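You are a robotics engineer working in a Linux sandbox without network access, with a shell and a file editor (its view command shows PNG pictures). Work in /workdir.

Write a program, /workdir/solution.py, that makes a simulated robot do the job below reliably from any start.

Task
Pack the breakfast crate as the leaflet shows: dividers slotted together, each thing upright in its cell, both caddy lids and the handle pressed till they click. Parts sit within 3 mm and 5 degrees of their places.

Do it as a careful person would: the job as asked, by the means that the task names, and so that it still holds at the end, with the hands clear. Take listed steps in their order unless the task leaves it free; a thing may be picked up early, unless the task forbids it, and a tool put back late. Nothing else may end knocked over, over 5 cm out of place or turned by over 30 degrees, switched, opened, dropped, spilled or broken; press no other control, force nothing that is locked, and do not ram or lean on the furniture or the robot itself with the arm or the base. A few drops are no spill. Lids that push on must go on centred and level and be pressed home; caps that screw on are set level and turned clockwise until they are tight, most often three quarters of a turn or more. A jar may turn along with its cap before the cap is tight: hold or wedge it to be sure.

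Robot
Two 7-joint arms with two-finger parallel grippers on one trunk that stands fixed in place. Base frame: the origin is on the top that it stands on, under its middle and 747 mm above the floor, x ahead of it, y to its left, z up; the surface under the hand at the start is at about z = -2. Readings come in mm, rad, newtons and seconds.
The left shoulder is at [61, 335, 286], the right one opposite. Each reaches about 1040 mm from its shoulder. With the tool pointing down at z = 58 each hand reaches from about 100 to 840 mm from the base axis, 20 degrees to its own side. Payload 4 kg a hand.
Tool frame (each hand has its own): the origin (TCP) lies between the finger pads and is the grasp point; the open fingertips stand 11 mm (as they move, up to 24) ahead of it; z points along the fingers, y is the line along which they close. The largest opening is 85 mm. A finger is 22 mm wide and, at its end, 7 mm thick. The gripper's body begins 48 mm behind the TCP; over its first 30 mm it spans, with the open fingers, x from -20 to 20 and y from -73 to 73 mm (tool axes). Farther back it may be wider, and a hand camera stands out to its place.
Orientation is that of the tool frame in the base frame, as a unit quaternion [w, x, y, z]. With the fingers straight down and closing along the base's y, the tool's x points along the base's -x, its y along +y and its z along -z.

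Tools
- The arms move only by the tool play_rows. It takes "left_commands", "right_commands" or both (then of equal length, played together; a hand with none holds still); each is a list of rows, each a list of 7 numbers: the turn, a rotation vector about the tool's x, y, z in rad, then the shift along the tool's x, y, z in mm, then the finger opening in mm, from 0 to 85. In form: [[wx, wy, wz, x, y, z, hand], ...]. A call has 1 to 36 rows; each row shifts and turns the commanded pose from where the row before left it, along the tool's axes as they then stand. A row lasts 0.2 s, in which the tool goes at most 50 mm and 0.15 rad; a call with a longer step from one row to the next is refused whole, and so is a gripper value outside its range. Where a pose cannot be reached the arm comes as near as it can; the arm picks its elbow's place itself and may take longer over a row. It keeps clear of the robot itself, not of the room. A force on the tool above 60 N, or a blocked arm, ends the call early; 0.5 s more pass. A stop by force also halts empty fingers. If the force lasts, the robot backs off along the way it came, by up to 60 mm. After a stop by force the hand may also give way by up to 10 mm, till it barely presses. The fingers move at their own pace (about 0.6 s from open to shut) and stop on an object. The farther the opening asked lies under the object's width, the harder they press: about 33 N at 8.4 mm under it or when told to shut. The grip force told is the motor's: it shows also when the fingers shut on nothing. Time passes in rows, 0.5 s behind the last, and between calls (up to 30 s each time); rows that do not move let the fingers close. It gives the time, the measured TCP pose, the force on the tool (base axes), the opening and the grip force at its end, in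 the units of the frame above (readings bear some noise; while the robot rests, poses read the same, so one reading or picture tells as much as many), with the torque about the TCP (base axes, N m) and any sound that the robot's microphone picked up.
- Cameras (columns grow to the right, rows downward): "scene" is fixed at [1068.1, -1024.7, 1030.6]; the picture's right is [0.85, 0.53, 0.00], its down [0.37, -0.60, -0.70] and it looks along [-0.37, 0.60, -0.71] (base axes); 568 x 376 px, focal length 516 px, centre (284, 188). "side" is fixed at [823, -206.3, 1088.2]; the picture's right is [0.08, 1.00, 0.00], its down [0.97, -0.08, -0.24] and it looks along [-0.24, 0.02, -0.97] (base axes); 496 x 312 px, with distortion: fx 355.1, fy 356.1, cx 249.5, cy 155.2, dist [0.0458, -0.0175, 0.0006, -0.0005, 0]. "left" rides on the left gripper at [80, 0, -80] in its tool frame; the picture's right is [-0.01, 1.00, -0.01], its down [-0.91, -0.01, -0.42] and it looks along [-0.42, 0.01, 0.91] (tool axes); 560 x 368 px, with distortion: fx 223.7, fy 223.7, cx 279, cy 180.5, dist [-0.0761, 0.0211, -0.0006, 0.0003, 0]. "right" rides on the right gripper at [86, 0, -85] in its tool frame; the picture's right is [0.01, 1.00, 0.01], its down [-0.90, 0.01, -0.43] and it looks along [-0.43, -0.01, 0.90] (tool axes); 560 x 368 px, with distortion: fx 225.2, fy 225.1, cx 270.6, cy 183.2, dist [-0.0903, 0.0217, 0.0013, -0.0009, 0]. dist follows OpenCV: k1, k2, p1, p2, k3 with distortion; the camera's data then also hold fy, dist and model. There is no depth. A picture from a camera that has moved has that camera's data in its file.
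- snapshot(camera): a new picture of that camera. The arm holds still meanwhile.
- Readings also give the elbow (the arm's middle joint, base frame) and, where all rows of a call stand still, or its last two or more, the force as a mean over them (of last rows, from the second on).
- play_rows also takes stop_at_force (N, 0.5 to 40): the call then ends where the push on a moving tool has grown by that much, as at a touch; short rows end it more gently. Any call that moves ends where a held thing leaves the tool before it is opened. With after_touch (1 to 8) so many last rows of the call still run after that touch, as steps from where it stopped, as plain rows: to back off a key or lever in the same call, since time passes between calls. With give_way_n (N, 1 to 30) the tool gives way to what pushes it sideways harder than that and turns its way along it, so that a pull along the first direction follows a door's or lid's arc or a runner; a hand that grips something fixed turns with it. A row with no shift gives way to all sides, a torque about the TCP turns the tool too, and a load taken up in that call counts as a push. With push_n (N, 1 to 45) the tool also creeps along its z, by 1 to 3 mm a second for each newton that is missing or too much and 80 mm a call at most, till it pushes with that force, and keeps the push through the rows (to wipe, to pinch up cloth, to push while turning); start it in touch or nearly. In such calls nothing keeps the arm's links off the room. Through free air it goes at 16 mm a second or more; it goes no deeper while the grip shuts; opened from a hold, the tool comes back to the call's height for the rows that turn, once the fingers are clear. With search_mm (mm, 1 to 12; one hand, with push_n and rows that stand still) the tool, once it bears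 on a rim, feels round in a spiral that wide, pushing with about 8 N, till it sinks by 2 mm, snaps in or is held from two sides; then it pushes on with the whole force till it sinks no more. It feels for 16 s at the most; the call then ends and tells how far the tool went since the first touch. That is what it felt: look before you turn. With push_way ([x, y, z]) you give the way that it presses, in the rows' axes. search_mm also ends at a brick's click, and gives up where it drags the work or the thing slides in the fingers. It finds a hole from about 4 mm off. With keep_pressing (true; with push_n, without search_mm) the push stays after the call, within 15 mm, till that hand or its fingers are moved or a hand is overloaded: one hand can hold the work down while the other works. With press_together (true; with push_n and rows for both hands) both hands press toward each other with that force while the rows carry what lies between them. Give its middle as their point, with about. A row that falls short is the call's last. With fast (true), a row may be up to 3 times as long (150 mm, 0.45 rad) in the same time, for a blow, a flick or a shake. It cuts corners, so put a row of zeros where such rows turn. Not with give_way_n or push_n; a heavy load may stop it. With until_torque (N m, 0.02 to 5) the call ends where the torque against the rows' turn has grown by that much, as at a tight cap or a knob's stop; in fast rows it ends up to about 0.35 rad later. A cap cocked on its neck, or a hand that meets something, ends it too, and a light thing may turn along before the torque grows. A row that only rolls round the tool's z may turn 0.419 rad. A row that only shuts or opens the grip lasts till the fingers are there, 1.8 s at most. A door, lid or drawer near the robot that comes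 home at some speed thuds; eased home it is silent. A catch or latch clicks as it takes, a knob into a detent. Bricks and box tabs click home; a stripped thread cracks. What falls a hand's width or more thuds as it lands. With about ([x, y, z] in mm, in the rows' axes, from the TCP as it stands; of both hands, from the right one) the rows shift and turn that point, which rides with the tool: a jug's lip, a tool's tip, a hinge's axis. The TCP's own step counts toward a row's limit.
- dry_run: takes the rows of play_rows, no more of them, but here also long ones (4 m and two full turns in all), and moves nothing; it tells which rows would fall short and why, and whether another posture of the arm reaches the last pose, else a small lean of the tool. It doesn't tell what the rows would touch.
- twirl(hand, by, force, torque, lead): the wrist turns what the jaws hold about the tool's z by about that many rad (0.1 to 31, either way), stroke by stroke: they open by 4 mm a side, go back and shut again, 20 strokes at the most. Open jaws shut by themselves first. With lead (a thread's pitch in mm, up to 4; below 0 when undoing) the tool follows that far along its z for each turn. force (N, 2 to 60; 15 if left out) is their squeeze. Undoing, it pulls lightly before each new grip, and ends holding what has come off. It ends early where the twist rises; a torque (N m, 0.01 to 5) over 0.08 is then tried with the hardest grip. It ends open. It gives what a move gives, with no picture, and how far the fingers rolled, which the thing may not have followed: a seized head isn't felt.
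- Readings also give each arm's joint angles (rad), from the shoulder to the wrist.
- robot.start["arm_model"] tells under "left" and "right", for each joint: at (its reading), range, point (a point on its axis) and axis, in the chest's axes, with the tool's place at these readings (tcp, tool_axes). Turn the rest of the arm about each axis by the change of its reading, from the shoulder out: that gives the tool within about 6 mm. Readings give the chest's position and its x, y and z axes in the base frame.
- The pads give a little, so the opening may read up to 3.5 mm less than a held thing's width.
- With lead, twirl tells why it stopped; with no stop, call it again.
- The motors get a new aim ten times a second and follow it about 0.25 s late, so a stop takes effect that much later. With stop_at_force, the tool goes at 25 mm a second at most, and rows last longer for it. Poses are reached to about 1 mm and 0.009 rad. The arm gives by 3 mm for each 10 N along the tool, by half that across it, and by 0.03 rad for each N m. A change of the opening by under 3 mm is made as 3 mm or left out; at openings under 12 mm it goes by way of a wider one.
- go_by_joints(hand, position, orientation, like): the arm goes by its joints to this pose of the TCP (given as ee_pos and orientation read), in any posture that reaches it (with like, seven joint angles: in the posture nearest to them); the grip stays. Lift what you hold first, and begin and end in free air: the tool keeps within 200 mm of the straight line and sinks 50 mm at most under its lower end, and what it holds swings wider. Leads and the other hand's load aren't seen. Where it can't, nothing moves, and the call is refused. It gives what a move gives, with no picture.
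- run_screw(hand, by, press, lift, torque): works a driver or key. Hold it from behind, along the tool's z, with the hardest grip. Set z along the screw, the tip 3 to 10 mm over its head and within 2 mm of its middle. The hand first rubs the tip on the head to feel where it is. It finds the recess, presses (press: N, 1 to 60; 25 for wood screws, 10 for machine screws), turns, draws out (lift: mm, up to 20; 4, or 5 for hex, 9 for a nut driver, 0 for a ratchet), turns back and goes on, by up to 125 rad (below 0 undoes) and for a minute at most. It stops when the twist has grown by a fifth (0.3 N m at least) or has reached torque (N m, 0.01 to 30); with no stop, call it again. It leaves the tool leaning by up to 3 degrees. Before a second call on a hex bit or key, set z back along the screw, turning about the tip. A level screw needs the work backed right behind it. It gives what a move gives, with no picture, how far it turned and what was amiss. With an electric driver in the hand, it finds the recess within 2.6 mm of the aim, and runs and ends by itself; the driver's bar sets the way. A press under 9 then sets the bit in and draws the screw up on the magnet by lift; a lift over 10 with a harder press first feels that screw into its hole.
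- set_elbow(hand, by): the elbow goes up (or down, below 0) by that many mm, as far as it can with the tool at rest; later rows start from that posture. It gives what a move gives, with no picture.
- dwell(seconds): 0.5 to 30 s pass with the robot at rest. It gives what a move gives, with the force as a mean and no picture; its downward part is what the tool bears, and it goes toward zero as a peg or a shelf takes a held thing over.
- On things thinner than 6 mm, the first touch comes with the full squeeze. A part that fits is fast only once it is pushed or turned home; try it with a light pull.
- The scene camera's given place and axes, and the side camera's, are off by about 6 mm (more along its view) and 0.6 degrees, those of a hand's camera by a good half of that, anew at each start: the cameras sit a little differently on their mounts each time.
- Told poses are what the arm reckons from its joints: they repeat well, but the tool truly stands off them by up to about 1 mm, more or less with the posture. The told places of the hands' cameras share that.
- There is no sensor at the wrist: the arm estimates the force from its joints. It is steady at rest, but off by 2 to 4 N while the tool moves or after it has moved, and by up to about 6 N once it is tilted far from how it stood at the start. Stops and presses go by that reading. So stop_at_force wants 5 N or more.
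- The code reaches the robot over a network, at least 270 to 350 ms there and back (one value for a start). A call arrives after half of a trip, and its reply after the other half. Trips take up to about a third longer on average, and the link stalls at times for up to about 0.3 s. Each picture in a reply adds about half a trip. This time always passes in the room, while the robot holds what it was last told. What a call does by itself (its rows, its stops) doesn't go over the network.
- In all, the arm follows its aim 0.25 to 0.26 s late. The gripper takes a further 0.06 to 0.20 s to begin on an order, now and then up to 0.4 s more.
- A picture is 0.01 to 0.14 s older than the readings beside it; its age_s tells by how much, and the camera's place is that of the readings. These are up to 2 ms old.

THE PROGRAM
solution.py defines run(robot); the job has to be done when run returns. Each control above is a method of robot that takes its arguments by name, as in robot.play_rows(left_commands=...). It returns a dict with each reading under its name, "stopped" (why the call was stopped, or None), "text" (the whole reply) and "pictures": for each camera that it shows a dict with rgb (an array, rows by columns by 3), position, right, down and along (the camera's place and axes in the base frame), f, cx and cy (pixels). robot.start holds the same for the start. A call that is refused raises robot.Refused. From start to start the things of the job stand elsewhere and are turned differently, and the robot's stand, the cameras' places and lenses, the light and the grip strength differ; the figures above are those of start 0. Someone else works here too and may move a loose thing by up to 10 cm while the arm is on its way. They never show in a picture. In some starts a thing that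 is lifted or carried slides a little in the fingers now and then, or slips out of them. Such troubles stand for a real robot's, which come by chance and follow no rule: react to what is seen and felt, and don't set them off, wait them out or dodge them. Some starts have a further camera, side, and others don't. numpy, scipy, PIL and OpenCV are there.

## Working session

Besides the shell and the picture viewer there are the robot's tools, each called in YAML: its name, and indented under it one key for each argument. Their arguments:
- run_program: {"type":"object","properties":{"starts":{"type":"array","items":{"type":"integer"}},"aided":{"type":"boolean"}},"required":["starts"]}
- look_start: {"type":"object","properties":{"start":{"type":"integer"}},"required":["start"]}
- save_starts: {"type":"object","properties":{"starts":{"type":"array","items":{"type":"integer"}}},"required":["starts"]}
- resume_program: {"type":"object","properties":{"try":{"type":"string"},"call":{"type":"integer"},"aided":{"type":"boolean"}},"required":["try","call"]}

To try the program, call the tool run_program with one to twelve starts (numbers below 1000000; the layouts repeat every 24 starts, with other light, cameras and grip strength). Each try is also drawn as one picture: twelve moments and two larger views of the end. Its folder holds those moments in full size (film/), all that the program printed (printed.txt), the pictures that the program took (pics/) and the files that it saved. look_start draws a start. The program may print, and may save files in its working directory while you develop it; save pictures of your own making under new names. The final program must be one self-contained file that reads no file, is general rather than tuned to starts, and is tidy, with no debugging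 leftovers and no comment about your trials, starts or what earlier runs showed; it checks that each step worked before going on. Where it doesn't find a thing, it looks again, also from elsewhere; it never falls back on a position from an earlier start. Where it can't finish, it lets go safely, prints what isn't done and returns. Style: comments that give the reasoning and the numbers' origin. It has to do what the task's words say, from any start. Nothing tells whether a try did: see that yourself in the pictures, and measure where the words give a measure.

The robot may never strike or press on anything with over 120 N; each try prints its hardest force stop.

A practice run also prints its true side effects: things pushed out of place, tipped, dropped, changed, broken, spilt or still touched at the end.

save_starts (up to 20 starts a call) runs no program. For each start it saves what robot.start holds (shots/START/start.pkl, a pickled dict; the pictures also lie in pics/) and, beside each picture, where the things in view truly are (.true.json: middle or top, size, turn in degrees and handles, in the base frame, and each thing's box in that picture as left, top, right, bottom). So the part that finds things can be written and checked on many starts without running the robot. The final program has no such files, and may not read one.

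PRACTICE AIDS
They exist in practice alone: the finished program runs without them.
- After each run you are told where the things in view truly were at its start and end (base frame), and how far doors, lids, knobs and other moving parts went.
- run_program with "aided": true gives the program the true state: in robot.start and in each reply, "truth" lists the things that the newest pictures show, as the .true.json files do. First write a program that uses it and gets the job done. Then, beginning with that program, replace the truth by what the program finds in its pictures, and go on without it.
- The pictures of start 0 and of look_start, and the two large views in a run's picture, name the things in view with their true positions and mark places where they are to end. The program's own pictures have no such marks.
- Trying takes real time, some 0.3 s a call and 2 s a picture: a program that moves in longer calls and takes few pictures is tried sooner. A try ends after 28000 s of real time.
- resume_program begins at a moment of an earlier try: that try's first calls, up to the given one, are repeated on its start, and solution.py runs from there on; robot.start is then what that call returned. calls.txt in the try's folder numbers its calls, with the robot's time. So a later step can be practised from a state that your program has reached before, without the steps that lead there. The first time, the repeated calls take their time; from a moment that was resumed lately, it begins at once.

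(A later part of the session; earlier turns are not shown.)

```bash
cd /workdir && cat src/f_round.py
```

```text
def ground(board, points):
    """The height of the board, or beside it of the table, under the points."""
    return board.pose.p[2] - BOARD_THICKNESS * board.scale * (norm(past_board(board, points)) > 0)


def past_board(board, points):
    """The level way from the board's edge out to each point; zero over the board."""
    local = board.pose.local(points)
    low, high = board.scale * np.array([BOARD_X, BOARD_Y, (-1e4, 1e4)]).T
    return (local - np.clip(local, low, high)) @ board.pose.R.T


def stroke_votes(view, pixels, strokes):
    """How well edges run along the strokes at these pixels, 0 to 1."""
    du, dv = np.moveaxis(unit(strokes), -1, 0)
    field = view.sample(pixels, view.field)
    return np.maximum(field[..., 0] * (du * du - dv * dv) - field[..., 1] * (2 * du * dv), 0) ** 2


def mean_votes(views, centres, votes_in):
    """The mean of votes_in(view, which centres) over those views that show each centre."""
    total, count = np.zeros(len(centres)), np.zeros(len(centres))
    for view in views:
        pixels, seen = view.project(centres)
        seen[seen] = view.open[pixels[seen, 1].astype(int), pixels[seen, 0].astype(int)]
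        if seen.any():
            weight = np.minimum(1, (350 / norm(centres[seen] - view.pose.p)) ** 2)      # far views tell less
            total[seen] += weight * votes_in(view, seen)
            count[seen] += weight
    return total / (count + 0.5)


def rim_votes(views, centres, axes, radius):
    """How well each circle shows."""
    turns = np.array([level(a)[:2] for a in np.arange(16) * np.pi / 8], np.float32)
    first = unit(cross(axes, EX))
    spokes = radius * np.stack([first, cross(axes, first)], 1)

    def votes_in(view, seen):
        ends = [view.project(centres[seen, None] + k * spokes[seen])[0].astype(np.float32) for k in (-1, 1)]
        middle, halves = (ends[1] + ends[0]).mean(1, keepdims=True) / 2, (ends[1] - ends[0]) / 2
        return stroke_votes(view, middle + turns @ halves, np.roll(turns, 4, 0) @ halves).mean(1)
    return mean_votes(views, centres, votes_in)


def flank_votes(views, centres, axes, radius):
    """How well both flanks of each 40 mm length of cylinder show."""
    shares = np.linspace(0, 1, 5, dtype=np.float32)[:, None]

    def votes_in(view, seen):
        aside = radius * unit(cross(axes[seen], centres[seen] - view.pose.p))
        flanks = []
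        for flank in (centres[seen] - aside, centres[seen] + aside):
            a, b = (view.project(flank + k * axes[seen])[0][:, None].astype(np.float32) for k in (-20, 20))
            flanks.append(stroke_votes(view, a + shares * (b - a), b - a).mean(1))
        return np.sqrt(flanks[0] * flanks[1])
    return mean_votes(views, centres, votes_in)


def disc(middle, reach, pitches, angle=0.0):
    xs, ys = (np.arange(-reach, reach + 1, pitch) for pitch in pitches)
    points = grid_points(Pose(rot(angle * UP), middle), xs, ys).reshape(-1, 3)
    return points[norm(points - middle) < reach]


def on_table(board, points):
    """Those of the points that lie over the table, put down onto it or the board."""
    x = board.pose.local(points)[:, 0]
    points = points[(x < 250) & (points[:, 0] > -30)]
    points[:, 2] = ground(board, points)
    return points


def standing_guesses(shape, board, views, middle, reach, most):
    feet = on_table(board, disc(middle, reach, (2.5, 2.5)))
    axes = np.tile(UP, (len(feet), 1))
    if shape is LID:        # a lid that is partly on the board slopes from its edge down to the table
        out = past_board(board, feet)
        slope = np.where(norm(out) < LID.radius, BOARD_THICKNESS / (LID.radius + norm(out)), 0) * (norm(out) > 0)
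        axes = unit(axes + slope[:, None] * unit(out))
        feet[:, 2] += LID.radius * slope
    radius, height = board.scale * shape.profile[-2 if shape is SHAKER else -1]
    scores = rim_votes(views, feet + height * axes, axes, radius)
    return [(scores[k], Pose(turn_onto(UP, axes[k]), feet[k])) for k in best_apart(feet, scores, 15, most, 0.25)]


def fallen_guesses(board, leaflet, views, middle, reach, most):
    """Poses somewhere along the axes of things that lie, or lean on the leaflet."""
    radius = 21 * board.scale
    centres, axes = [], []
    for angle in np.arange(0, 360, 7.5) * DEG:
        spots = on_table(board, disc(middle, reach, (14, 2.5), angle))
        x, y, _ = leaflet.pose.local(spots).T
        for rise in np.arange(0, 45, 13) * DEG:
            if rise and level(angle) @ leaflet.pose.x < -0.3:
                centres.append(spots[(abs(x - 20) < 45) & (abs(y) < 240)] + (radius + 35 * np.sin(rise)) * UP)
            elif not rise and angle < np.pi:
                centres.append(spots + radius * UP)
            else:
                continue
            axes.append(np.tile(np.cos(rise) * level(angle) + np.sin(rise) * UP, (len(centres[-1]), 1)))
    scores = np.concatenate([flank_votes(views, *pair, radius) for pair in zip(centres, axes)])
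    centres, axes = np.concatenate(centres), np.concatenate(axes)
    return [(scores[k], Pose(turn_onto(UP, axes[k]), centres[k])) for k in best_apart(centres, scores, 30, most, 0.25)]


def find_leaflet(board, views):
    """The leaflet stands on the table behind the board; it is looked for at all turns up to 24 degrees."""
    tries = []
    for angle in np.arange(-24, 25, 4) * DEG:
        guess = Body("leaflet", LEAFLET, Pose(board.pose.R @ rot(angle * UP), board.point(-230, -20, -6)), 1.0)
        tries.append(fit(shift_search(guess, views, (70, 120, 0), 5), views, reaches=(10, 6, 3), free="xyY"))
    best = max(tries, key=lambda body: support(body, views, within=3)[0])
    return fit(best, views, reaches=(6, 3, 2), free="xyzYs")


def skin(body, eye, heights, angles):
    """Points on the side of a round thing that faces the eye: heights by angles."""
    facing = heading(body.pose.local(eye))
    heights, out = np.array(heights, float), np.array([level(facing + a) for a in angles])
    return body.pose(body.scale * (body.shape.radius_at(heights)[:, None, None] * out + heights[:, None, None] * UP))


def plain_spots(body, eye):
    """Points at which a part shows its own colour to the eye."""
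    if not isinstance(body.shape, Lathe):
        side = np.sign(body.pose.local(eye)[1])
        return np.array([body.point(x, 2 * side, body.shape.height - 8) for x in (-75, -45, -15, 15, 45, 75)])
    steep = unit(eye - body.middle) @ body.pose.z
    flank = skin(body, eye, body.shape.plain, (-0.7, 0, 0.7)).reshape(-1, 3)
    top = np.array([body.point(*13 * level(a)[:2], body.shape.height) for a in range(6)])
    return np.vstack([flank[:9 * (abs(steep) < 0.93)], top[:6 * (steep > 0.5 and body.shape is not CADDY)]])


def colour_of(body, views, others=None):
    """A part's tones against the leaflet's white; None if none of its plain parts is in sight."""
    tones = []
    for view in views:
        points = plain_spots(body, view.pose.p)
        rgb = view.sample(view.project(points)[0][None])[0, view.sees(points, others)]
        tones += list(tones_of(rgb / view.mount.white))
    return np.median(tones, 0) if tones else None


def set_white(leaflet, views):
    """Takes a camera's colour cast and brightness from the leaflet's paper."""
    card = leaflet.pose * Pose(rot(60 * DEG * EY))
    points = grid_points(card, np.arange(-270, 0, 15), np.arange(-180, 181, 15)).reshape(-1, 3)
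    rgb = np.concatenate([view.sample(view.project(points)[0][None])[0, view.sees(points)] for view in views])
    views[0].mount.white = np.percentile(rgb, 70, axis=0) / 200


# The round things: shape, and tones in white light (brightness, red against green, yellow against blue).
ROUND = {
    "milk": (BOTTLE, (5.4, 0, 0)), "orange juice": (BOTTLE, (4.8, 0.54, 0.82)),
    "berry juice": (BOTTLE, (4.6, 0.39, -0.21)), "water": (BOTTLE, (4.9, -0.28, -0.35)),
    "tea": (CADDY, (4.35, -0.39, 0.16)), "muesli": (TUBE, (4.7, -0.68, -0.28)),
    "biscuits": (TUBE, (5.1, 0.43, 0.04)), "coffee": (CADDY, (4.25, 0.28, 0.3)),
    "tea lid": (LID, (4.8, -0.43, 0.15)), "coffee lid": (LID, (4.7, 0.31, 0.28)),
    "jam": (JAR, (4.5, 0.93, 0.37)), "salt": (SHAKER, (5.35, 0, 0)),
    "pepper": (SHAKER, (4.2, 0, 0)), "honey": (JAR, (4.9, 0.19, 0.86))}
WOODS = {"divider": (4.2, 0.35, 0.48), "handle": (4.75, 0.37, 0.42)}


def colour_gap(tones, name):
    """How far tones lie from a thing's own, in units of their usual spread.

    Sheen halves or doubles a colour's strength but leaves its hue, so strong colours count by hue alone.
    """
    def scaled(t):
        return np.r_[t[0] / 0.25, t[1:] / np.hypot(0.5, norm(t[1:])) / 0.15]

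    own = vec(*ROUND[name][1] if name in ROUND else WOODS["handle" if name == "handle" else "divider"])
    return 1.5 if tones is None else norm(scaled(tones) - scaled(own))


def rating(body, views, others, name=None):
    """How surely the pictures show this part here: 0.6 to 0.9 where it is, mostly below 0.4 elsewhere."""
    share, count = support(body, views, others, 1.3)
    return share * count / (count + 5) - 0.02 * colour_gap(colour_of(body, views, others), name or body.name) ** 2


def ink(body, views, height):
    """How much print there is at a height of a round thing: brightness that changes along its axis."""
    amounts = [0.0]
    for view in views:
        points = skin(body, view.pose.p, height + np.arange(-9, 10), np.linspace(-1, 1, 21))
        if abs(unit(view.pose.p - body.middle) @ body.pose.z) < 0.8 and view.sees(points[::9, 10]).all():
            light = tones_of(view.sample(view.project(points)[0]))[..., 0]
            amounts.append(np.abs(light[3:] - light[:-3]).mean())
    return sum(amounts)


def upended(body):
    return body.at(body.pose.turned(rot(np.pi * body.pose.x), body.middle))


def best_views(views, point, most):
    """The nearest of the views that show a point."""
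    return sorted((v for v in views if v.sees(point[None])[0]), key=lambda v: norm(v.pose.p - point))[:most]


def settle_fallen(shape, guess, scale, views, others):
    """A shape laid along the guessed axis, at the place and with the end up that suit the pictures best."""
    body = Body("", shape, guess.shifted(-guess.z * shape.height / 2), scale)
    tries = [body] if guess.z[2] > 0.1 else [body, upended(body)]
    for body in tries:
        fit(shift_search(body, views, (0, 0, 50), 2, others, body.pose.R), views, others, (5, 3, 2))
    body = max(tries, key=lambda b: support(b, views, others, 1.3)[0])
    if shape in (TUBE, CADDY, SHAKER) and abs(body.pose.z[2]) < 0.15:      # their ends look alike
        body = max(body, upended(body), key=lambda b: ink(b, views, shape.lettering))
    return body


def overlap(a, b):
    axis = np.linspace(a.point(0, 0, 6), a.point(0, 0, a.shape.height - 6), 8)
    return b.solids.distance(axis).min() < 10


def find_round(names, board, leaflet, views, middle, reach, known):
    """The named round things within reach of a point, each with a rating; `known` bodies are in the way."""
    found = {}

    def in_the_way():
        return Solids.join(b.solids for b in [*known, *(body for _, body in found.values())])

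    def choose(bodies, least):
        rated, others = [], in_the_way()
        for body in bodies:
            near = best_views(views, body.middle, 7)
            rated += [(rating(body, near, others, name), name, body) for name in names if ROUND[name][0] is body.shape]
        for value, name, body in sorted(rated, key=lambda entry: -entry[0]):
            taken = [*known, *(b for _, b in found.values())]
            if DEBUG and value > .3 and not any(overlap(body, other) for other in taken): DEBUG.append((name, round(value, 2), name in found, round(body.tilt / DEG)))  #DBG
            if value > least and name not in found and not any(overlap(body, other) for other in taken):
                found[name] = value, Body(name, body.shape, body.pose, body.scale)

    def missing_shapes():
        return list(dict.fromkeys(ROUND[name][0] for name in names if name not in found))

    standing = []
    for shape in missing_shapes():
        for _, pose in standing_guesses(shape, board, views, middle, reach, 8):
            around = ground(board, pose.p + 15 * np.array([level(a) for a in range(6)]))
            for z in {pose.p[2]} if shape is LID else set(around):      # at the board's edge: on it or beside it
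                body = Body("", shape, Pose(pose.R, (*pose.p[:2], z)), board.scale)
                standing.append(fit(body, best_views(views, body.top, 7), in_the_way(), (5, 3, 2),
                                    "xyzRP" if shape is LID else "xy"))
    choose(standing, 0.55)
    fallen, others = [], in_the_way()
    if set(missing_shapes()) - {LID}:
        guesses = [pose for _, pose in fallen_guesses(board, leaflet, views, middle, reach, 30)]
        for pose in [pose for pose in guesses if others.distance(pose.p) > 10][:14]:
            fallen += [settle_fallen(shape, pose, board.scale, best_views(views, pose.p, 4), others)
                       for shape in missing_shapes() if shape is not LID]
    choose(standing + fallen, 0.42)
    return found


def strip_guesses(views, middle, reach, heights, width, halves):
    """Level strips, by the edges on both sides: (half length, pose of the strip's middle), the best first.

    Each edge lies at one of the heights; only a strip as wide as a divider's face can be seen to slope sideways.
    """
    pitch, guesses = 1.5, []
    cells = pitch * np.arange(-int(reach / pitch), int(reach / pitch) + 1)
    fields = {z: edge_field(views, grid_points(Pose(p=(*middle[:2], z)), cells, cells)) for z in heights}
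    pairs = [(a, b) for a in heights for b in heights if abs(a - b) <= 0.9 * width * (width > 30)]
    for angle in np.arange(-90, 90, 1.25) * DEG:
        edges = {z: cv2.blur(-turned_field(field, angle), (3 if width > 10 else 1, 1)) for z, field in fields.items()}
        for (a, b), half in itertools.product(pairs, halves):
            slope = np.arcsin((b - a) / width)
            aside = round(width / 2 * np.cos(slope) / pitch)
            both = np.minimum(np.roll(edges[a], aside, 1), np.roll(edges[b], -aside, 1))
            # Where the edges are missing a longer strip loses, where they go on it gains.
            score = half * (cv2.blur(both, (1, round(2 * half / pitch))) - 0.22)
            for i, j in peaks(score, (41, 5), 8) if score.max() > 0 else ():
                plane = Pose(rot(angle * UP), (*middle[:2], (a + b) / 2))
                guesses.append((score[i, j], half, plane * Pose(rot(slope * EX), (cells[i], cells[j], 0))))
    return [guess[1:] for guess in sorted(guesses, key=lambda guess: -guess[0])]


def settle_bar(guesses, kinds, views, others, free):
    """The best fit from some guesses. Glare may hide part of a long bar, so each length is tried from either end."""
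    tries = [Body(bar.name, shape, bar.pose * Pose(p=(x * bar.scale, 0, 0)), bar.scale) for bar in guesses
             for shape in kinds for x in {bar.shape.half - shape.half, 0, shape.half - bar.shape.half}]
    for body in tries:
        fit(shift_search(body, views, (16, 2, 0), 1, others, body.pose.R), views, others, (5, 3), "xyzY")
        fit(body, views, others, (4, 2, 1.5), free, Pose(body.pose.R, body.middle))
    return max(tries, key=lambda body: evidence(body, views, others))


def bars_apart(bars, known, gap, most):
    """The first few of the bars whose spines keep a gap from the known bodies and from each other."""
    kept = []
    for bar in bars:
        z = HANDLE_BAR if bar.shape is HANDLE else 30
        spine = np.linspace(*(bar.point(k * bar.shape.half, 0, z) for k in (-0.7, 0.7)), 9)
        if len(kept) < most and Solids.join(b.solids for b in known + kept).distance(spine).min() > gap:
            kept.append(bar)
    return kept


def standing_bars(shapes, board, views, middle, reach, known):
    """Dividers on edge, or handles on their legs, that may be near a point."""
    by_half = {shape.half * board.scale: shape for shape in shapes}
    name, height, width = ("handle", HANDLE_BAR, 18) if HANDLE in shapes else ("", DIVIDER_HEIGHT, 4)
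    tops = board.point(0, 0, height)[2] - vec(0, BOARD_THICKNESS)
    bars = bars_apart((Body(name, by_half[half], backed(pose, height * board.scale), board.scale)
                       for half, pose in strip_guesses(views, middle, reach, tops, width, by_half)), known, 9, len(shapes) + 3)
    for k, bar in enumerate(bars):
        others = Solids.join(b.solids for b in known + bars[:len(shapes)] if b is not bar)
        bars[k] = settle_bar([bar], by_half.values(), views, others, "xyzPY")
        yield rating(bars[k], views, others), bars[k]


def slots_seen(divider, views):
    """How much the places of a divider's slots differ from the wood beside them."""
    points = np.array([[divider.point(x + aside, 0, z) for aside in (-7, 0, 7)] for x, z in divider.shape.slots])
    steps = [np.diff(tones_of(view.sample(view.project(points)[0])), 2, 1)[view.sees(points[:, 1])] for view in views]
    return norm(np.concatenate(steps)).sum()


def fallen_bars(shapes, board, views, middle, reach, known):
    """Dividers or handles that may lie or lean near a point. Edges close to known bodies are theirs and don't count."""
    scale, others = board.scale, Solids.join(b.solids for b in known).grown(2.5)
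    if HANDLE in shapes:        # its bar is the strip; the legs may point any way
        model, pivot, heights, width = Body("handle", HANDLE, None, scale), HANDLE_BAR, np.arange(0, 120, 8), 18
    else:
        model, pivot, heights, width = Body("", SHORT, None, scale), DIVIDER_HEIGHT / 2, np.arange(-6, 52, 7), 45 * scale

    def best(bars, within):
        return sorted(bars, key=lambda bar: -evidence(bar, best_views(views, bar.middle, 5), others, within))

    strips = strip_guesses(views, middle, reach, board.pose.p[2] + heights, width, [model.shape.half * scale])
    guesses = [model.at(backed(pose * Pose(rot(90 * DEG * EX)), pivot * scale)) for _, pose in strips[:600]]
    for bar in bars_apart(best(guesses, 2), known, 1, 10):
        near, axle = best_views(views, bar.middle, 5), bar.point(0, 0, pivot)
        if bar.shape is HANDLE:
            rolled = [bar.at(bar.pose.turned(rot(roll * DEG * bar.pose.x), axle)) for roll in range(0, 360, 5)]
            bar = settle_bar(best(rolled, 4)[:3], [HANDLE], near, others, "xyzRPY")
        else:
            bar = settle_bar([bar], set(shapes), near, others, "xyzRPY")
            if abs(bar.pose.z[2]) < 0.12:       # flat, to within the fit's error
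                bar.pose = bar.pose.turned(turn_onto(bar.pose.z, level(heading(bar.pose.z))), bar.middle)
            bar = max(bar, upended(bar), key=lambda b: slots_seen(b, near))
        if DEBUG: DEBUG.append((len(strips), bar.shape.half, round(rating(bar, near, others), 2), round(evidence(bar, near, others)), round(bar.tilt / DEG), bar.middle.round()))  #DBG
        # Among so many guesses, a few odd edges fit well by chance; a true bar shows 110 points' evidence or more.
        yield rating(bar, near, others) * np.clip(evidence(bar, near, others) / 140, 0, 1), bar


def find_bars(shapes, board, views, middle, reach, known):
    """Dividers, or the handle, near a point: one for each of `shapes` at the most."""
    missing, rated, found = list(shapes), [], []
    for candidates, least in ((standing_bars, 0.57), (fallen_bars, 0.45)):
        if missing:
            rated += candidates(missing, board, views, middle, reach, known + found)
        for value, bar in sorted(rated, key=lambda pair: -pair[0]):
            if value > least and bar.shape in missing and bars_apart([bar], found, 1, 1):
                missing.remove(bar.shape)
                found.append(bar)
    return found
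DEBUG = []  #DBG
```

```bash
cd /workdir && cat src/g_arm.py src/h_grasp.py
```

```text
# ----------------------------------------------------------------------------------------------
# Moving an arm
# ----------------------------------------------------------------------------------------------

FLIP = np.diag([1.0, -1, -1])


def tool_axes(way, yaw):
    """A tool that points down with its x (the camera's side) at this heading, then leans onto `way`."""
    return turn_onto(-UP, way) @ rot(yaw * UP) @ FLIP


def posture(hand, pose):
    """The arm with its elbow up: elbow, wrist, bend of the wrist and roll of the last joint."""
    wrist = pose((0, 0, -WRIST_TO_TCP))
    span = wrist - SHOULDER[hand]
    side = unit(cross(UP, span))
    cosine = (UPPER_ARM ** 2 + span @ span - FOREARM ** 2) / (2 * UPPER_ARM * norm(span))
    elbow = SHOULDER[hand] + UPPER_ARM * rot(-side * np.arccos(np.clip(cosine, -1, 1))) @ unit(span)
    forearm = unit(wrist - elbow)
    hinge = unit(cross(forearm, pose.z))
    if hinge @ side < -0.5:
        hinge = -hinge
    return elbow, wrist, angle_between(forearm, pose.z), np.arctan2(hinge @ pose.x, -hinge @ pose.y)


def strain(hand, pose):
    """How near a pose takes the arm to an end of its range: 0 is at ease, 1 is at the end."""
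    _, wrist, bend, roll = posture(hand, pose)
    span = wrist - SHOULDER[hand]
    return max(0, (norm(span) - 650) / 80, (330 - norm(span)) / 75, (160 - norm(span[:2])) / 100,
               (bend - 1.7) / 0.33, (abs(roll) - 2.2) / 0.8, (0.45 - bend) / 0.5)


def wound_yaw(hand, pose):
    """The tool's yaw, counted so that going from one value to another never passes the wrist's stop."""
    yaw = heading(turn_onto(pose.z, -UP) @ pose.x)
    _, wrist, _, roll = posture(hand, pose)
    near = heading(wrist - SHOULDER[hand]) + roll
    return near + wrap(yaw - near)


def glide(hand, start, end, pace, swing=0.14):
    """Poses from start (left out) to end on a straight line, at most `pace` mm and `swing` rad apart."""
    distance, angle = start.gap(end)
    if angle < 0.6:
        count = int(max(distance / pace, angle / swing)) + 1
        return [start.toward(end, (k + 1) / count) for k in range(count)]
    first, last = wound_yaw(hand, start), wound_yaw(hand, end)
    leans = [rotvec(turn_onto(-UP, pose.z)) for pose in (start, end)]
    count = int(max(distance / pace, angle / swing)) + 1
    while True:
        poses = [Pose(rot(leans[0] + t * (leans[1] - leans[0])) @ rot((first + t * (last - first)) * UP) @ FLIP,
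                      start.p + t * (end.p - start.p)) for t in np.linspace(0, 1, count + 1)]
        widest = max(a.gap(b)[1] for a, b in zip(poses, poses[1:]))
        if widest <= swing:
            return poses[1:]
        count = int(count * widest / swing) + 1


def raised(hand, pose, height):
    """A pose lifted to a height, and drawn in toward the shoulder as far as that would overstretch the arm."""
    span, rise = pose((0, 0, -WRIST_TO_TCP)) - SHOULDER[hand], max(height - pose.p[2], 0)
    excess = norm(span[:2]) - np.sqrt(max(norm(span), 710) ** 2 - (span[2] + rise) ** 2)
    return pose.shifted(rise * UP - max(excess, 0) * level(heading(span)))


def planned_solids(hand, pose):
    return arm_solids(hand, pose, posture(hand, pose)[0], 85)


def arm_room(hand, pose, solids):
    """The room between some solids and the forearm, whose radius is 55 mm."""
    return solids.distance(np.linspace(*posture(hand, pose)[:2], 6)).min() - 55


def best_first(options, deduction):
    """Yields (merit, option) from the best down. The costly deduction is worked out only where it matters."""
    queue = [(-merit, k, False, option) for k, (merit, option) in enumerate(options)]
    heapq.heapify(queue)
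    while queue:
        cost, k, final, option = heapq.heappop(queue)
        if final:
            yield -cost, option
        elif (extra := deduction(option)) < np.inf:
            heapq.heappush(queue, (cost + extra, k, True, option))


def alike(a, b):
    """Two tool poses of which one won't do where the other didn't."""
    distance, angle = a.gap(b)
    return distance < 25 and angle < 25 * DEG


class Trouble(Exception):
    """A step did not work as planned."""


class Arm:
    def __init__(self, cell, hand):
        self.cell, self.hand, self.side = cell, hand, np.sign(SHOULDER[hand][1])
        self.opening = 85.0
        self.camera = self.pose.inverse() * cell.first_views[hand].told
        self.load = self.hold = None        # the body in the fingers, and its pose in the tool frame
        self.least_width = 0.0              # fingers that come closer than this have lost their load

    @property
    def pose(self):
        return tool_pose(self.cell.readings, self.hand)

    @property
    def width(self):
        return self.cell.readings[self.hand + "_gripper_width"]

    @property
    def force(self):  #DBG
        return vec(*self.cell.readings[self.hand + "_ft_force"])  #DBG

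    @property  #DBG
    def other(self):
        return self.cell.arms[HANDS[self.hand == HANDS[0]]]

    @property
    def solids(self):
        return robot_solids(self.cell.readings, [self.hand])

    @property
    def cargo(self):
        return self.hold(self.load.shape.cloud * self.load.scale) if self.load else np.zeros((0, 3))

    def take_up(self, body):
        # A part may slide onto a neck that is 5 mm narrower; the thinnest part is 4 mm thick.
        self.load, self.hold, self.least_width = body, self.pose.inverse() * body.pose, max(self.width - 7, 2)

    def route(self, corners, pace, swing=0.14):
        """Poses a row apart. The arm lags its aim, so it rests for a row at each corner so as not to cut it."""
        poses = []
        for a, b in chain([self.pose, *corners]):
            poses += [a] + glide(self.hand, a, b, pace, swing)
        return poses[1:]

    def rows(self, poses):
        return {self.hand + "_commands": [[*map(float, (*rotvec(a.R.T @ b.R), *a.local(b.p), self.opening))]
                                          for a, b in chain([self.pose] + poses)]}

    def can(self, corners):
        try:
            text = self.cell.robot.dry_run(**self.rows(self.route(corners, 400, 0.7)))["text"]
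        except self.cell.robot.Refused:
            return False
        if "every row is in reach" not in text: print("   dry", self.hand, text[:300])  #DBG
        return "every row is in reach" in text

    def play(self, poses, **options):
        """Plays one call's worth of poses. Returns why it was stopped, if it was."""
        return self.cell.call("play_rows", **self.rows(poses), **options)["stopped"]

    def go(self, corners, pace, **options):
        poses = self.route(corners, pace)
        for first in range(0, len(poses), 36):
            if stopped := self.play(poses[first:first + 36], **options):
                return stopped

    def settle(self, pose):
        """A short way in free air, unless the tool is there to within the arm's own scatter."""
        distance, angle = pose.gap(self.pose)
        if (distance > 1.2 or angle > 0.6 * DEG) and (stopped := self.go([pose], 20)):
            raise Trouble(stopped)

    def feel_to(self, pose):
        """Goes slowly and stops at a touch: 9 N, twice the force's error. Returns whether there was one."""
        return bool(self.go([pose], 3, stop_at_force=9))

    def touch_down(self, pose):
        """Lowers to the pose and a little further, till the tool bears on something and stays behind its aim."""
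        for depth in (4, 8, 12, 16):
            goal = pose.shifted(-depth * UP)
            if self.feel_to(goal) or self.pose.p[2] - goal.p[2] > 1.5:
                return

    def thread(self, seat):
        """Takes a divider's ends past the crate's rim. Returns where its seat lies then.

        It has only 0.6 mm of play at each end, less than the cameras tell. So one end dips in well inside its wall
        and slides up to it (the loose crate gives way); then the other end is sure to be clear of the rim.
        """
        def tool(along, height, dip):
            tilt = rot(dip / self.load.shape.half * EY)
            return seat * Pose(tilt, (along, 0, (RIM - FLOOR) * self.load.scale + height)) * self.hold.inverse()

        if stopped := self.go([tool(0, 7, 0), tool(-2.2, 7, 4.5), tool(-2.2, 0, 4.5), tool(2.2, 0, 4.5), tool(2.2, -5, 0)], 3):
            raise Trouble(stopped)
        return seat * Pose(p=(seat.local(self.load.pose.p)[0] - 0.5, 0, 0))

    def stir(self, pose, radius):
        """Rubs in a small circle round a pose's plumb line, 2 mm (4 N) into the touch, to find a slot."""
        middle = pose.shifted((self.pose.p[2] - pose.p[2] - 2) * UP)
        self.play([middle.shifted(radius * level(a)) for a in np.arange(0, 7, 0.6)] + [middle])

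    def rise(self, height, pace=15):
        self.go([self.pose.shifted(height * UP)], pace)

    def grip(self, opening):
        if opening != self.opening:
            self.opening = float(np.clip(opening, 0, 85))
            self.play([self.pose])

    def let_go(self, opening, back=60):
        self.load = None
        self.grip(opening)
        self.go([backed(self.pose, back)], 15)

    def ways_to(self, goal):
        """Clear ways to a pose, the lowest first: straight, over the top, or in a bow round the shoulder."""
        start, cargo = self.pose, self.cargo
        known = Solids.join([self.cell.obstacles(self.load), self.other.solids])
        # Things may have been moved unseen, so a longer way stays above the tallest of them everywhere.
        aloft = Solids.join([known, self.cell.layer(BOTTLE.height - 6)]) if norm((goal.p - start.p)[:2]) > 30 else known

        def clear(corners, obstacles, margin):
            poses = [pose for a, b in chain(corners) for pose in glide(self.hand, a, b, 20, 0.15)]
            return all(strain(self.hand, pose) < 1.1 and clearance([pose], self.opening, obstacles, cargo) > margin
                       for pose in poses)

        tight = [min(clearance([pose], self.opening, known, cargo) - 1, 4) for pose in (start, goal)]
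        if clear([start, goal], aloft, 18) or alike(start, goal) and clear([start, goal], known, min(tight)):
            yield [goal]
        low = min(start.p[2], goal.p[2])
        for bow, height in itertools.product((0, 120, 240), low + vec(0, 25, 50, 80, 120, 170, 230, 300)):
            over = [raised(self.hand, pose, height) for pose in (start, goal)]
            if bow:
                poses = glide(self.hand, *over, 20)
                middle = poses[len(poses) // 2]
                over.insert(1, middle.shifted(bow * level(heading(middle.p - SHOULDER[self.hand]))))
            if clear(over, aloft, 18) and clear([start, over[0]], known, tight[0]) \
                    and clear([over[-1], goal], known, tight[1]):
                yield [b for a, b in chain([start, *over, goal]) if max(a.gap(b)) > 1e-3]

    def travel(self, goal, then=()):
        """Goes through free air to a pose from which the poses `then` are in reach too. Returns whether it could."""
        while self.pose.gap(goal)[0] > 8 or self.pose.gap(goal)[1] > 3 * DEG:
            for corners in itertools.islice(self.ways_to(goal), 0, 7, 3):
                if self.can([*corners, *then]):
                    if stopped := self.go(corners, 40):
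                        raise Trouble(stopped)
                    return True
            if not self.unwind():
                print("   no way", self.hand, goal.p.round(), goal.z.round(2))  #DBG
                return False
        return True

    def unroll(self):
        """The last joint starts near one of its stops, where `posture` can't tell which; this rolls it half way back."""
        turn = -0.5 * self.side * self.cell.readings[self.hand + "_joint angles"][6]
        self.play([self.pose * Pose(rot(share * turn * UP)) for share in np.arange(1, 12) / 11])

    def unwind(self):
        """The elbow drifts round as the arm works; this brings it back on top. Returns whether it did."""
        def wound():
            return abs(self.cell.readings[self.hand + "_joint angles"][2]) > 0.5

        pose = raised(self.hand, self.pose, 340)
        if not wound() or strain(self.hand, pose) > 0.9 or clearance([pose], 85, self.other.solids) < 30:
            return False
        _, wrist, bend, roll = posture(self.hand, pose)
        like = [-self.side * heading(wrist - SHOULDER[self.hand]), 0.4, 0, 1.4, 0, bend, -self.side * roll]
        self.go([pose], 40)
        try:
            self.cell.call("go_by_joints", hand=self.hand, position=pose.p.tolist(), like=[*map(float, like)],
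                           orientation=np.roll(Rotation.from_matrix(pose.R).as_quat(), 1).tolist())
        except self.cell.robot.Refused:
            return False
        return not wound()

    def park(self):
        """Out to the arm's own side, high above everything. Returns whether it went."""
        out = vec(300, 170 * self.side, 80)
        pose = Pose(tool_axes(-UP, heading(out)), SHOULDER[self.hand] + out)
        went = not alike(pose, self.pose) and self.travel(pose)
        if went:
            self.unwind()
        return went

    def crowded(self, poses):
        other = self.other.solids
        return min(clearance(poses, 85, other, self.cargo), arm_room(self.hand, poses[0], other)) < 25

    def reach(self, goal, then):
        """Like travel, but the other arm makes way where it has to."""
        if self.crowded([goal, *then]):
            self.other.park()
        return self.travel(goal, then) or self.other.park() and self.travel(goal, then)

    def viewpoint(self, eye, target, yaw):
        """The tool's pose that puts its camera at `eye`, aimed at `target`, the tool's x about at `yaw`."""
        along = unit(target - eye)
        right = unit(cross(along, level(yaw)))
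        return Pose(np.array([right, cross(along, right), along]).T, eye) * self.camera.inverse()

    def take_post(self, options, keep_off=None):
        """Takes the open hand to the best of some (merit, pose) that it reaches with ease. Returns whether it could."""
        arms = Solids.join([self.other.solids, keep_off or self.other.solids])
        obstacles = Solids.join([self.cell.obstacles(), arms])

        def deduction(pose):
            effort = strain(self.hand, pose)
            if effort > 0.85 or arm_room(self.hand, pose, arms) < 30 or clearance([pose], 85, obstacles) < 30:
                return np.inf
            return 20 * max(0, effort - 0.45)

        tried = []
        for _, pose in best_first(options, deduction):
            if not any(alike(pose, other) for other in tried):
                if self.travel(pose):
                    self.grip(0 if self.load else 85)
                    return True
                tried.append(pose)
            if len(tried) == 4:
                break
        return False

    def face(self, eye, target, yaw):
        """Takes the camera to that viewpoint or near it."""
        steps = range(-200, 201, 40)
        return self.take_post((-np.hypot(dx, dy) / 50 - abs(turn) / 30,
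                               self.viewpoint(eye + (dx, dy, 0), target, yaw + turn * DEG))
                              for dx, dy, turn in itertools.product(steps, steps, range(-60, 61, 30)))

    def look(self):
        return self.cell.snapshot(self.hand)


class Cell:
    """The robot, and what it knows of the table."""

    def __init__(self, robot):
        self.robot, self.readings = robot, robot.start
        self.mounts = {name: Mount() for name in robot.start["pictures"]}
        self.first_views = {name: View(picture, self.mounts[name], robot_solids(self.readings))
                            for name, picture in robot.start["pictures"].items()}
        self.arms = {hand: Arm(self, hand) for hand in HANDS}
        self.crate = self.leaflet = None
        self.board = None       # the crate as it stood at first, which gives the board's frame
        self.bodies = {}        # the parts whose places are known, by name
        self.lost = {}          # where the parts were last that have yet to be looked for
        self.packed = set()     # the names of the parts in the crate
        self.task = None        # the name of the part that is being worked on
        self.clicked = set()    # the names of those at which a click was heard

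    def call(self, name, **arguments):
        self.readings = getattr(self.robot, name)(**arguments)
        if any(sound in str(self.readings.get("heard")) for sound in ("snap", "click")):
            self.clicked.add(self.task)
        for arm in self.arms.values():
            if arm.load:
                arm.load.pose = arm.pose * arm.hold
                if arm.width < arm.least_width:
                    self.lose(arm.load)
                    raise Trouble("it slipped out of the fingers")
        return self.readings

    def snapshot(self, camera):
        picture = self.robot.snapshot(camera=camera)["pictures"][camera]
        return View(picture, self.mounts[camera], robot_solids(self.readings))

    def lose(self, body):
        self.lost[body.name] = self.bodies.pop(body.name)
        self.packed.discard(body.name)
        for arm in self.arms.values():
            if arm.load is body:
                arm.load = None

    def known(self, *but):
        return [body for body in (self.crate, self.leaflet, *self.bodies.values()) if body and body not in but]

    def around(self, *but):
        """What may hide a thing from a camera."""
        return Solids.join(body.solids for body in self.known(*but))

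    def layer(self, height):
        """All the space up to a height over the board."""
        return Solids.box((-2000, 2000), (-2000, 2000), (-500, height)).placed(self.board.pose, self.board.scale)

    def obstacles(self, *but):
        """What a hand may run into. Before the first look round, that is all up to the handle's height."""
        posts = [Solids.rod((0, 0, 0), (0, 0, 900), 30), Solids.rod((0, 0, 0), (0, 0, 20), 55)]
        posts += [Solids.rod(shoulder * (1, 1, 0), shoulder + 120 * UP, 60) for shoulder in SHOULDER.values()]
        board = Solids.join([Solids.box(BOARD_X, BOARD_Y, (-50, 0)), RACK]).placed(self.board.pose, self.board.scale)
        # The slightest touch topples the handle, so it gets a wider berth.
        things = [body.solids.grown(8 * (body.shape is HANDLE and body.tilt < 0.2)) for body in self.known(*but)]
        return Solids.join([*things, *posts, board, self.layer(-BOARD_THICKNESS if self.leaflet else 135)])


# ----------------------------------------------------------------------------------------------
# Grasps
# ----------------------------------------------------------------------------------------------

class Grasp:
    """A tool pose in a body's frame, with the width held, the opening on the way in, and a merit (0 at best)."""

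    def __init__(self, tips, way, yaw, width, opening, merit):
        self.pose = Pose(tool_axes(way, yaw), tips - way * tip_reach(width))
        self.width, self.opening, self.merit = width, opening, merit
        self.rub = 0.0      # how much deeper it is aimed, so that the closing tips are sure to sweep the table


def top_grasps(body, pitches=(0, -12, 12, -24, 24)):
    """Grasps from above, with which a thing can go into its place.

    The hand may lean in the plane of its pads, which leaves the thing upright: 12 degrees add 64 mm to its reach.
    """
    shape, scale, yaws = body.shape, body.scale, (0, np.pi)
    if shape is HANDLE:
        width, kinds = BAR_WIDTH * scale, [(0, 26, 45, 0)]     # place along the part, depth, opening, merit
    elif shape in (LONG, SHORT):
        # A deep grip near the middle holds best; between close neighbours a narrow, shallow one has to do.
        width, kinds = 4 * scale, [(x * scale, depth, opening, -abs(x) / 30 + (depth - 24) / 6 + 1 - 16 / opening)
                                   for x in ((0, -30, 30, -60, 60) if shape is LONG else (0, -55, 55))
                                   for depth in (24, 5.2) for opening in (16, 11, 8)]
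    else:
        # As deep as leaves the fingertips above the dividers, and for a lid above the table.
        depth = {BOTTLE: 18, TUBE: 25, CADDY: 24, JAR: 17, SHAKER: 23, LID: 11.5}[shape]
        width, yaws = 2 * scale * shape.radius_at(shape.height - np.arange(depth - 4)).max(), np.arange(0, 360, 15) * DEG
        kinds = [(0, depth * scale, width + spare, 1.3 - 24 / spare) for spare in (9, 18)]
    return [Grasp(vec(x, 0, body.height - depth + 0.1 * abs(pitch)),
                  np.sin(pitch * DEG) * level(yaw) - np.cos(pitch * DEG) * UP, yaw, width, opening, merit - abs(pitch) / 8)
            for x, depth, opening, merit in kinds for pitch in pitches for yaw in yaws]


def side_grasps(body):
    """Grasps across a round thing that leave its top 40 mm free for the other hand."""
    grasps = []
    for z, pitch, around in itertools.product(np.arange(13, min(body.height - 42, 62), 8), (-35, -18, 0, 18, 35),
                                              np.arange(-45, 46, 15)):
        out = level(heading(body.pose.R[2]) + around * DEG)
        way = -np.cos(pitch * DEG) * out - np.sin(pitch * DEG) * UP
        width = 2 * body.scale * body.shape.radius_at(z / body.scale)
        merit = -abs(z - 0.4 * body.height) / 20 - abs(pitch) / 20 - abs(around) / 15
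        grasps += [Grasp(z * UP + past * way, way, heading(out) + yaw, width, width + spare, merit + 1.2 - 24 / spare)
                   for yaw in (0, np.pi) for past, spare in ((13, 20), (13, 10), (5, 6))]
    return grasps


def end_grasps(body):
    """Grasps toward one end of a fallen divider or handle, which leave its middle free for the other hand."""
    if body.shape is HANDLE:    # each kind: the roll round the part's length, the width held, the tips' way past the axle
        axle, ends, kinds = HANDLE_BAR, (70, 95), [(roll, BAR_WIDTH, past) for roll in range(45, 316, 15) for past in (7.5, 18)]
    else:
        axle, ends, kinds = DIVIDER_HEIGHT / 2, (54, 76), [(180, 4, 2), *itertools.product((90, 270), [44], (1.8, 7))]
    grasps = []
    for (roll, width, past), end, side, pitch, yaw, spare in itertools.product(
            kinds, ends, (-1, 1), (0, -15, 15), (0, np.pi), (6, 18)):
        way = np.sin(pitch * DEG) * EX - np.cos(pitch * DEG) * UP
        grasp = Grasp(vec(side * end, 0, 0.1 * abs(pitch) - past), way, yaw, width * body.scale, width * body.scale + spare,
                      past / 6 - end / 25 - abs(pitch) / 8 - 18 / spare)
        grasp.pose = Pose(rot(roll * DEG * EX), axle * body.scale * UP) * grasp.pose
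        grasp.rub = 2.5 * (past < 2)
        grasps.append(grasp)
    return [grasp for grasp in grasps + top_grasps(body) if (body.pose * grasp.pose).z[2] < -0.5]


def grasps_of(body):
    return (top_grasps if body.tilt < 30 * DEG else side_grasps if body.name in ROUND else end_grasps)(body)


def by_top(hold):
    return hold.z[2] < -0.8


def room_for(pose, opening, width, obstacles):
    """The room that the fingers have on their way in to a grasp and as they close."""
    room = clearance([pose], width, obstacles)
    return room if room < -6 else min(room, clearance([backed(pose, back) for back in (0, 15, 60)], opening, obstacles))


def cramp(room):
    """What a lack of room takes off a grasp's merit. Places are known to about 1 mm, so below that it is steep."""
    return 10 * max(0.8 - room, 0) + 0.4 * max(8 - room, 0) if room > -6 else np.inf


def effort(hand, pose):
    """What an awkward posture takes off a merit."""
    worst = max(strain(hand, pose), strain(hand, backed(pose, 70)))
    return 8 * worst ** 2 + 0.4 * abs(posture(hand, pose)[3]) if worst < 1 else np.inf


def meeting_axes(give, take):
    """Turns of a body at which two hands, with these poses in its frame, come from either side and from above."""
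    across = unit(give.z - take.z)
    down = unit(give.z + take.z - 0.01 * give.x)
    own = np.array([across, unit(cross(down, across)), unit(cross(across, cross(down, across)))])
    return [rot(bearing * DEG * UP) @ rot(tilt * DEG * EX) @ rot(slope * DEG * EY) @ FLIP @ own
            for bearing in range(0, 360, 15) for tilt in (-40, -20, 0, 20, 40) for slope in (-15, 0, 15)]
```

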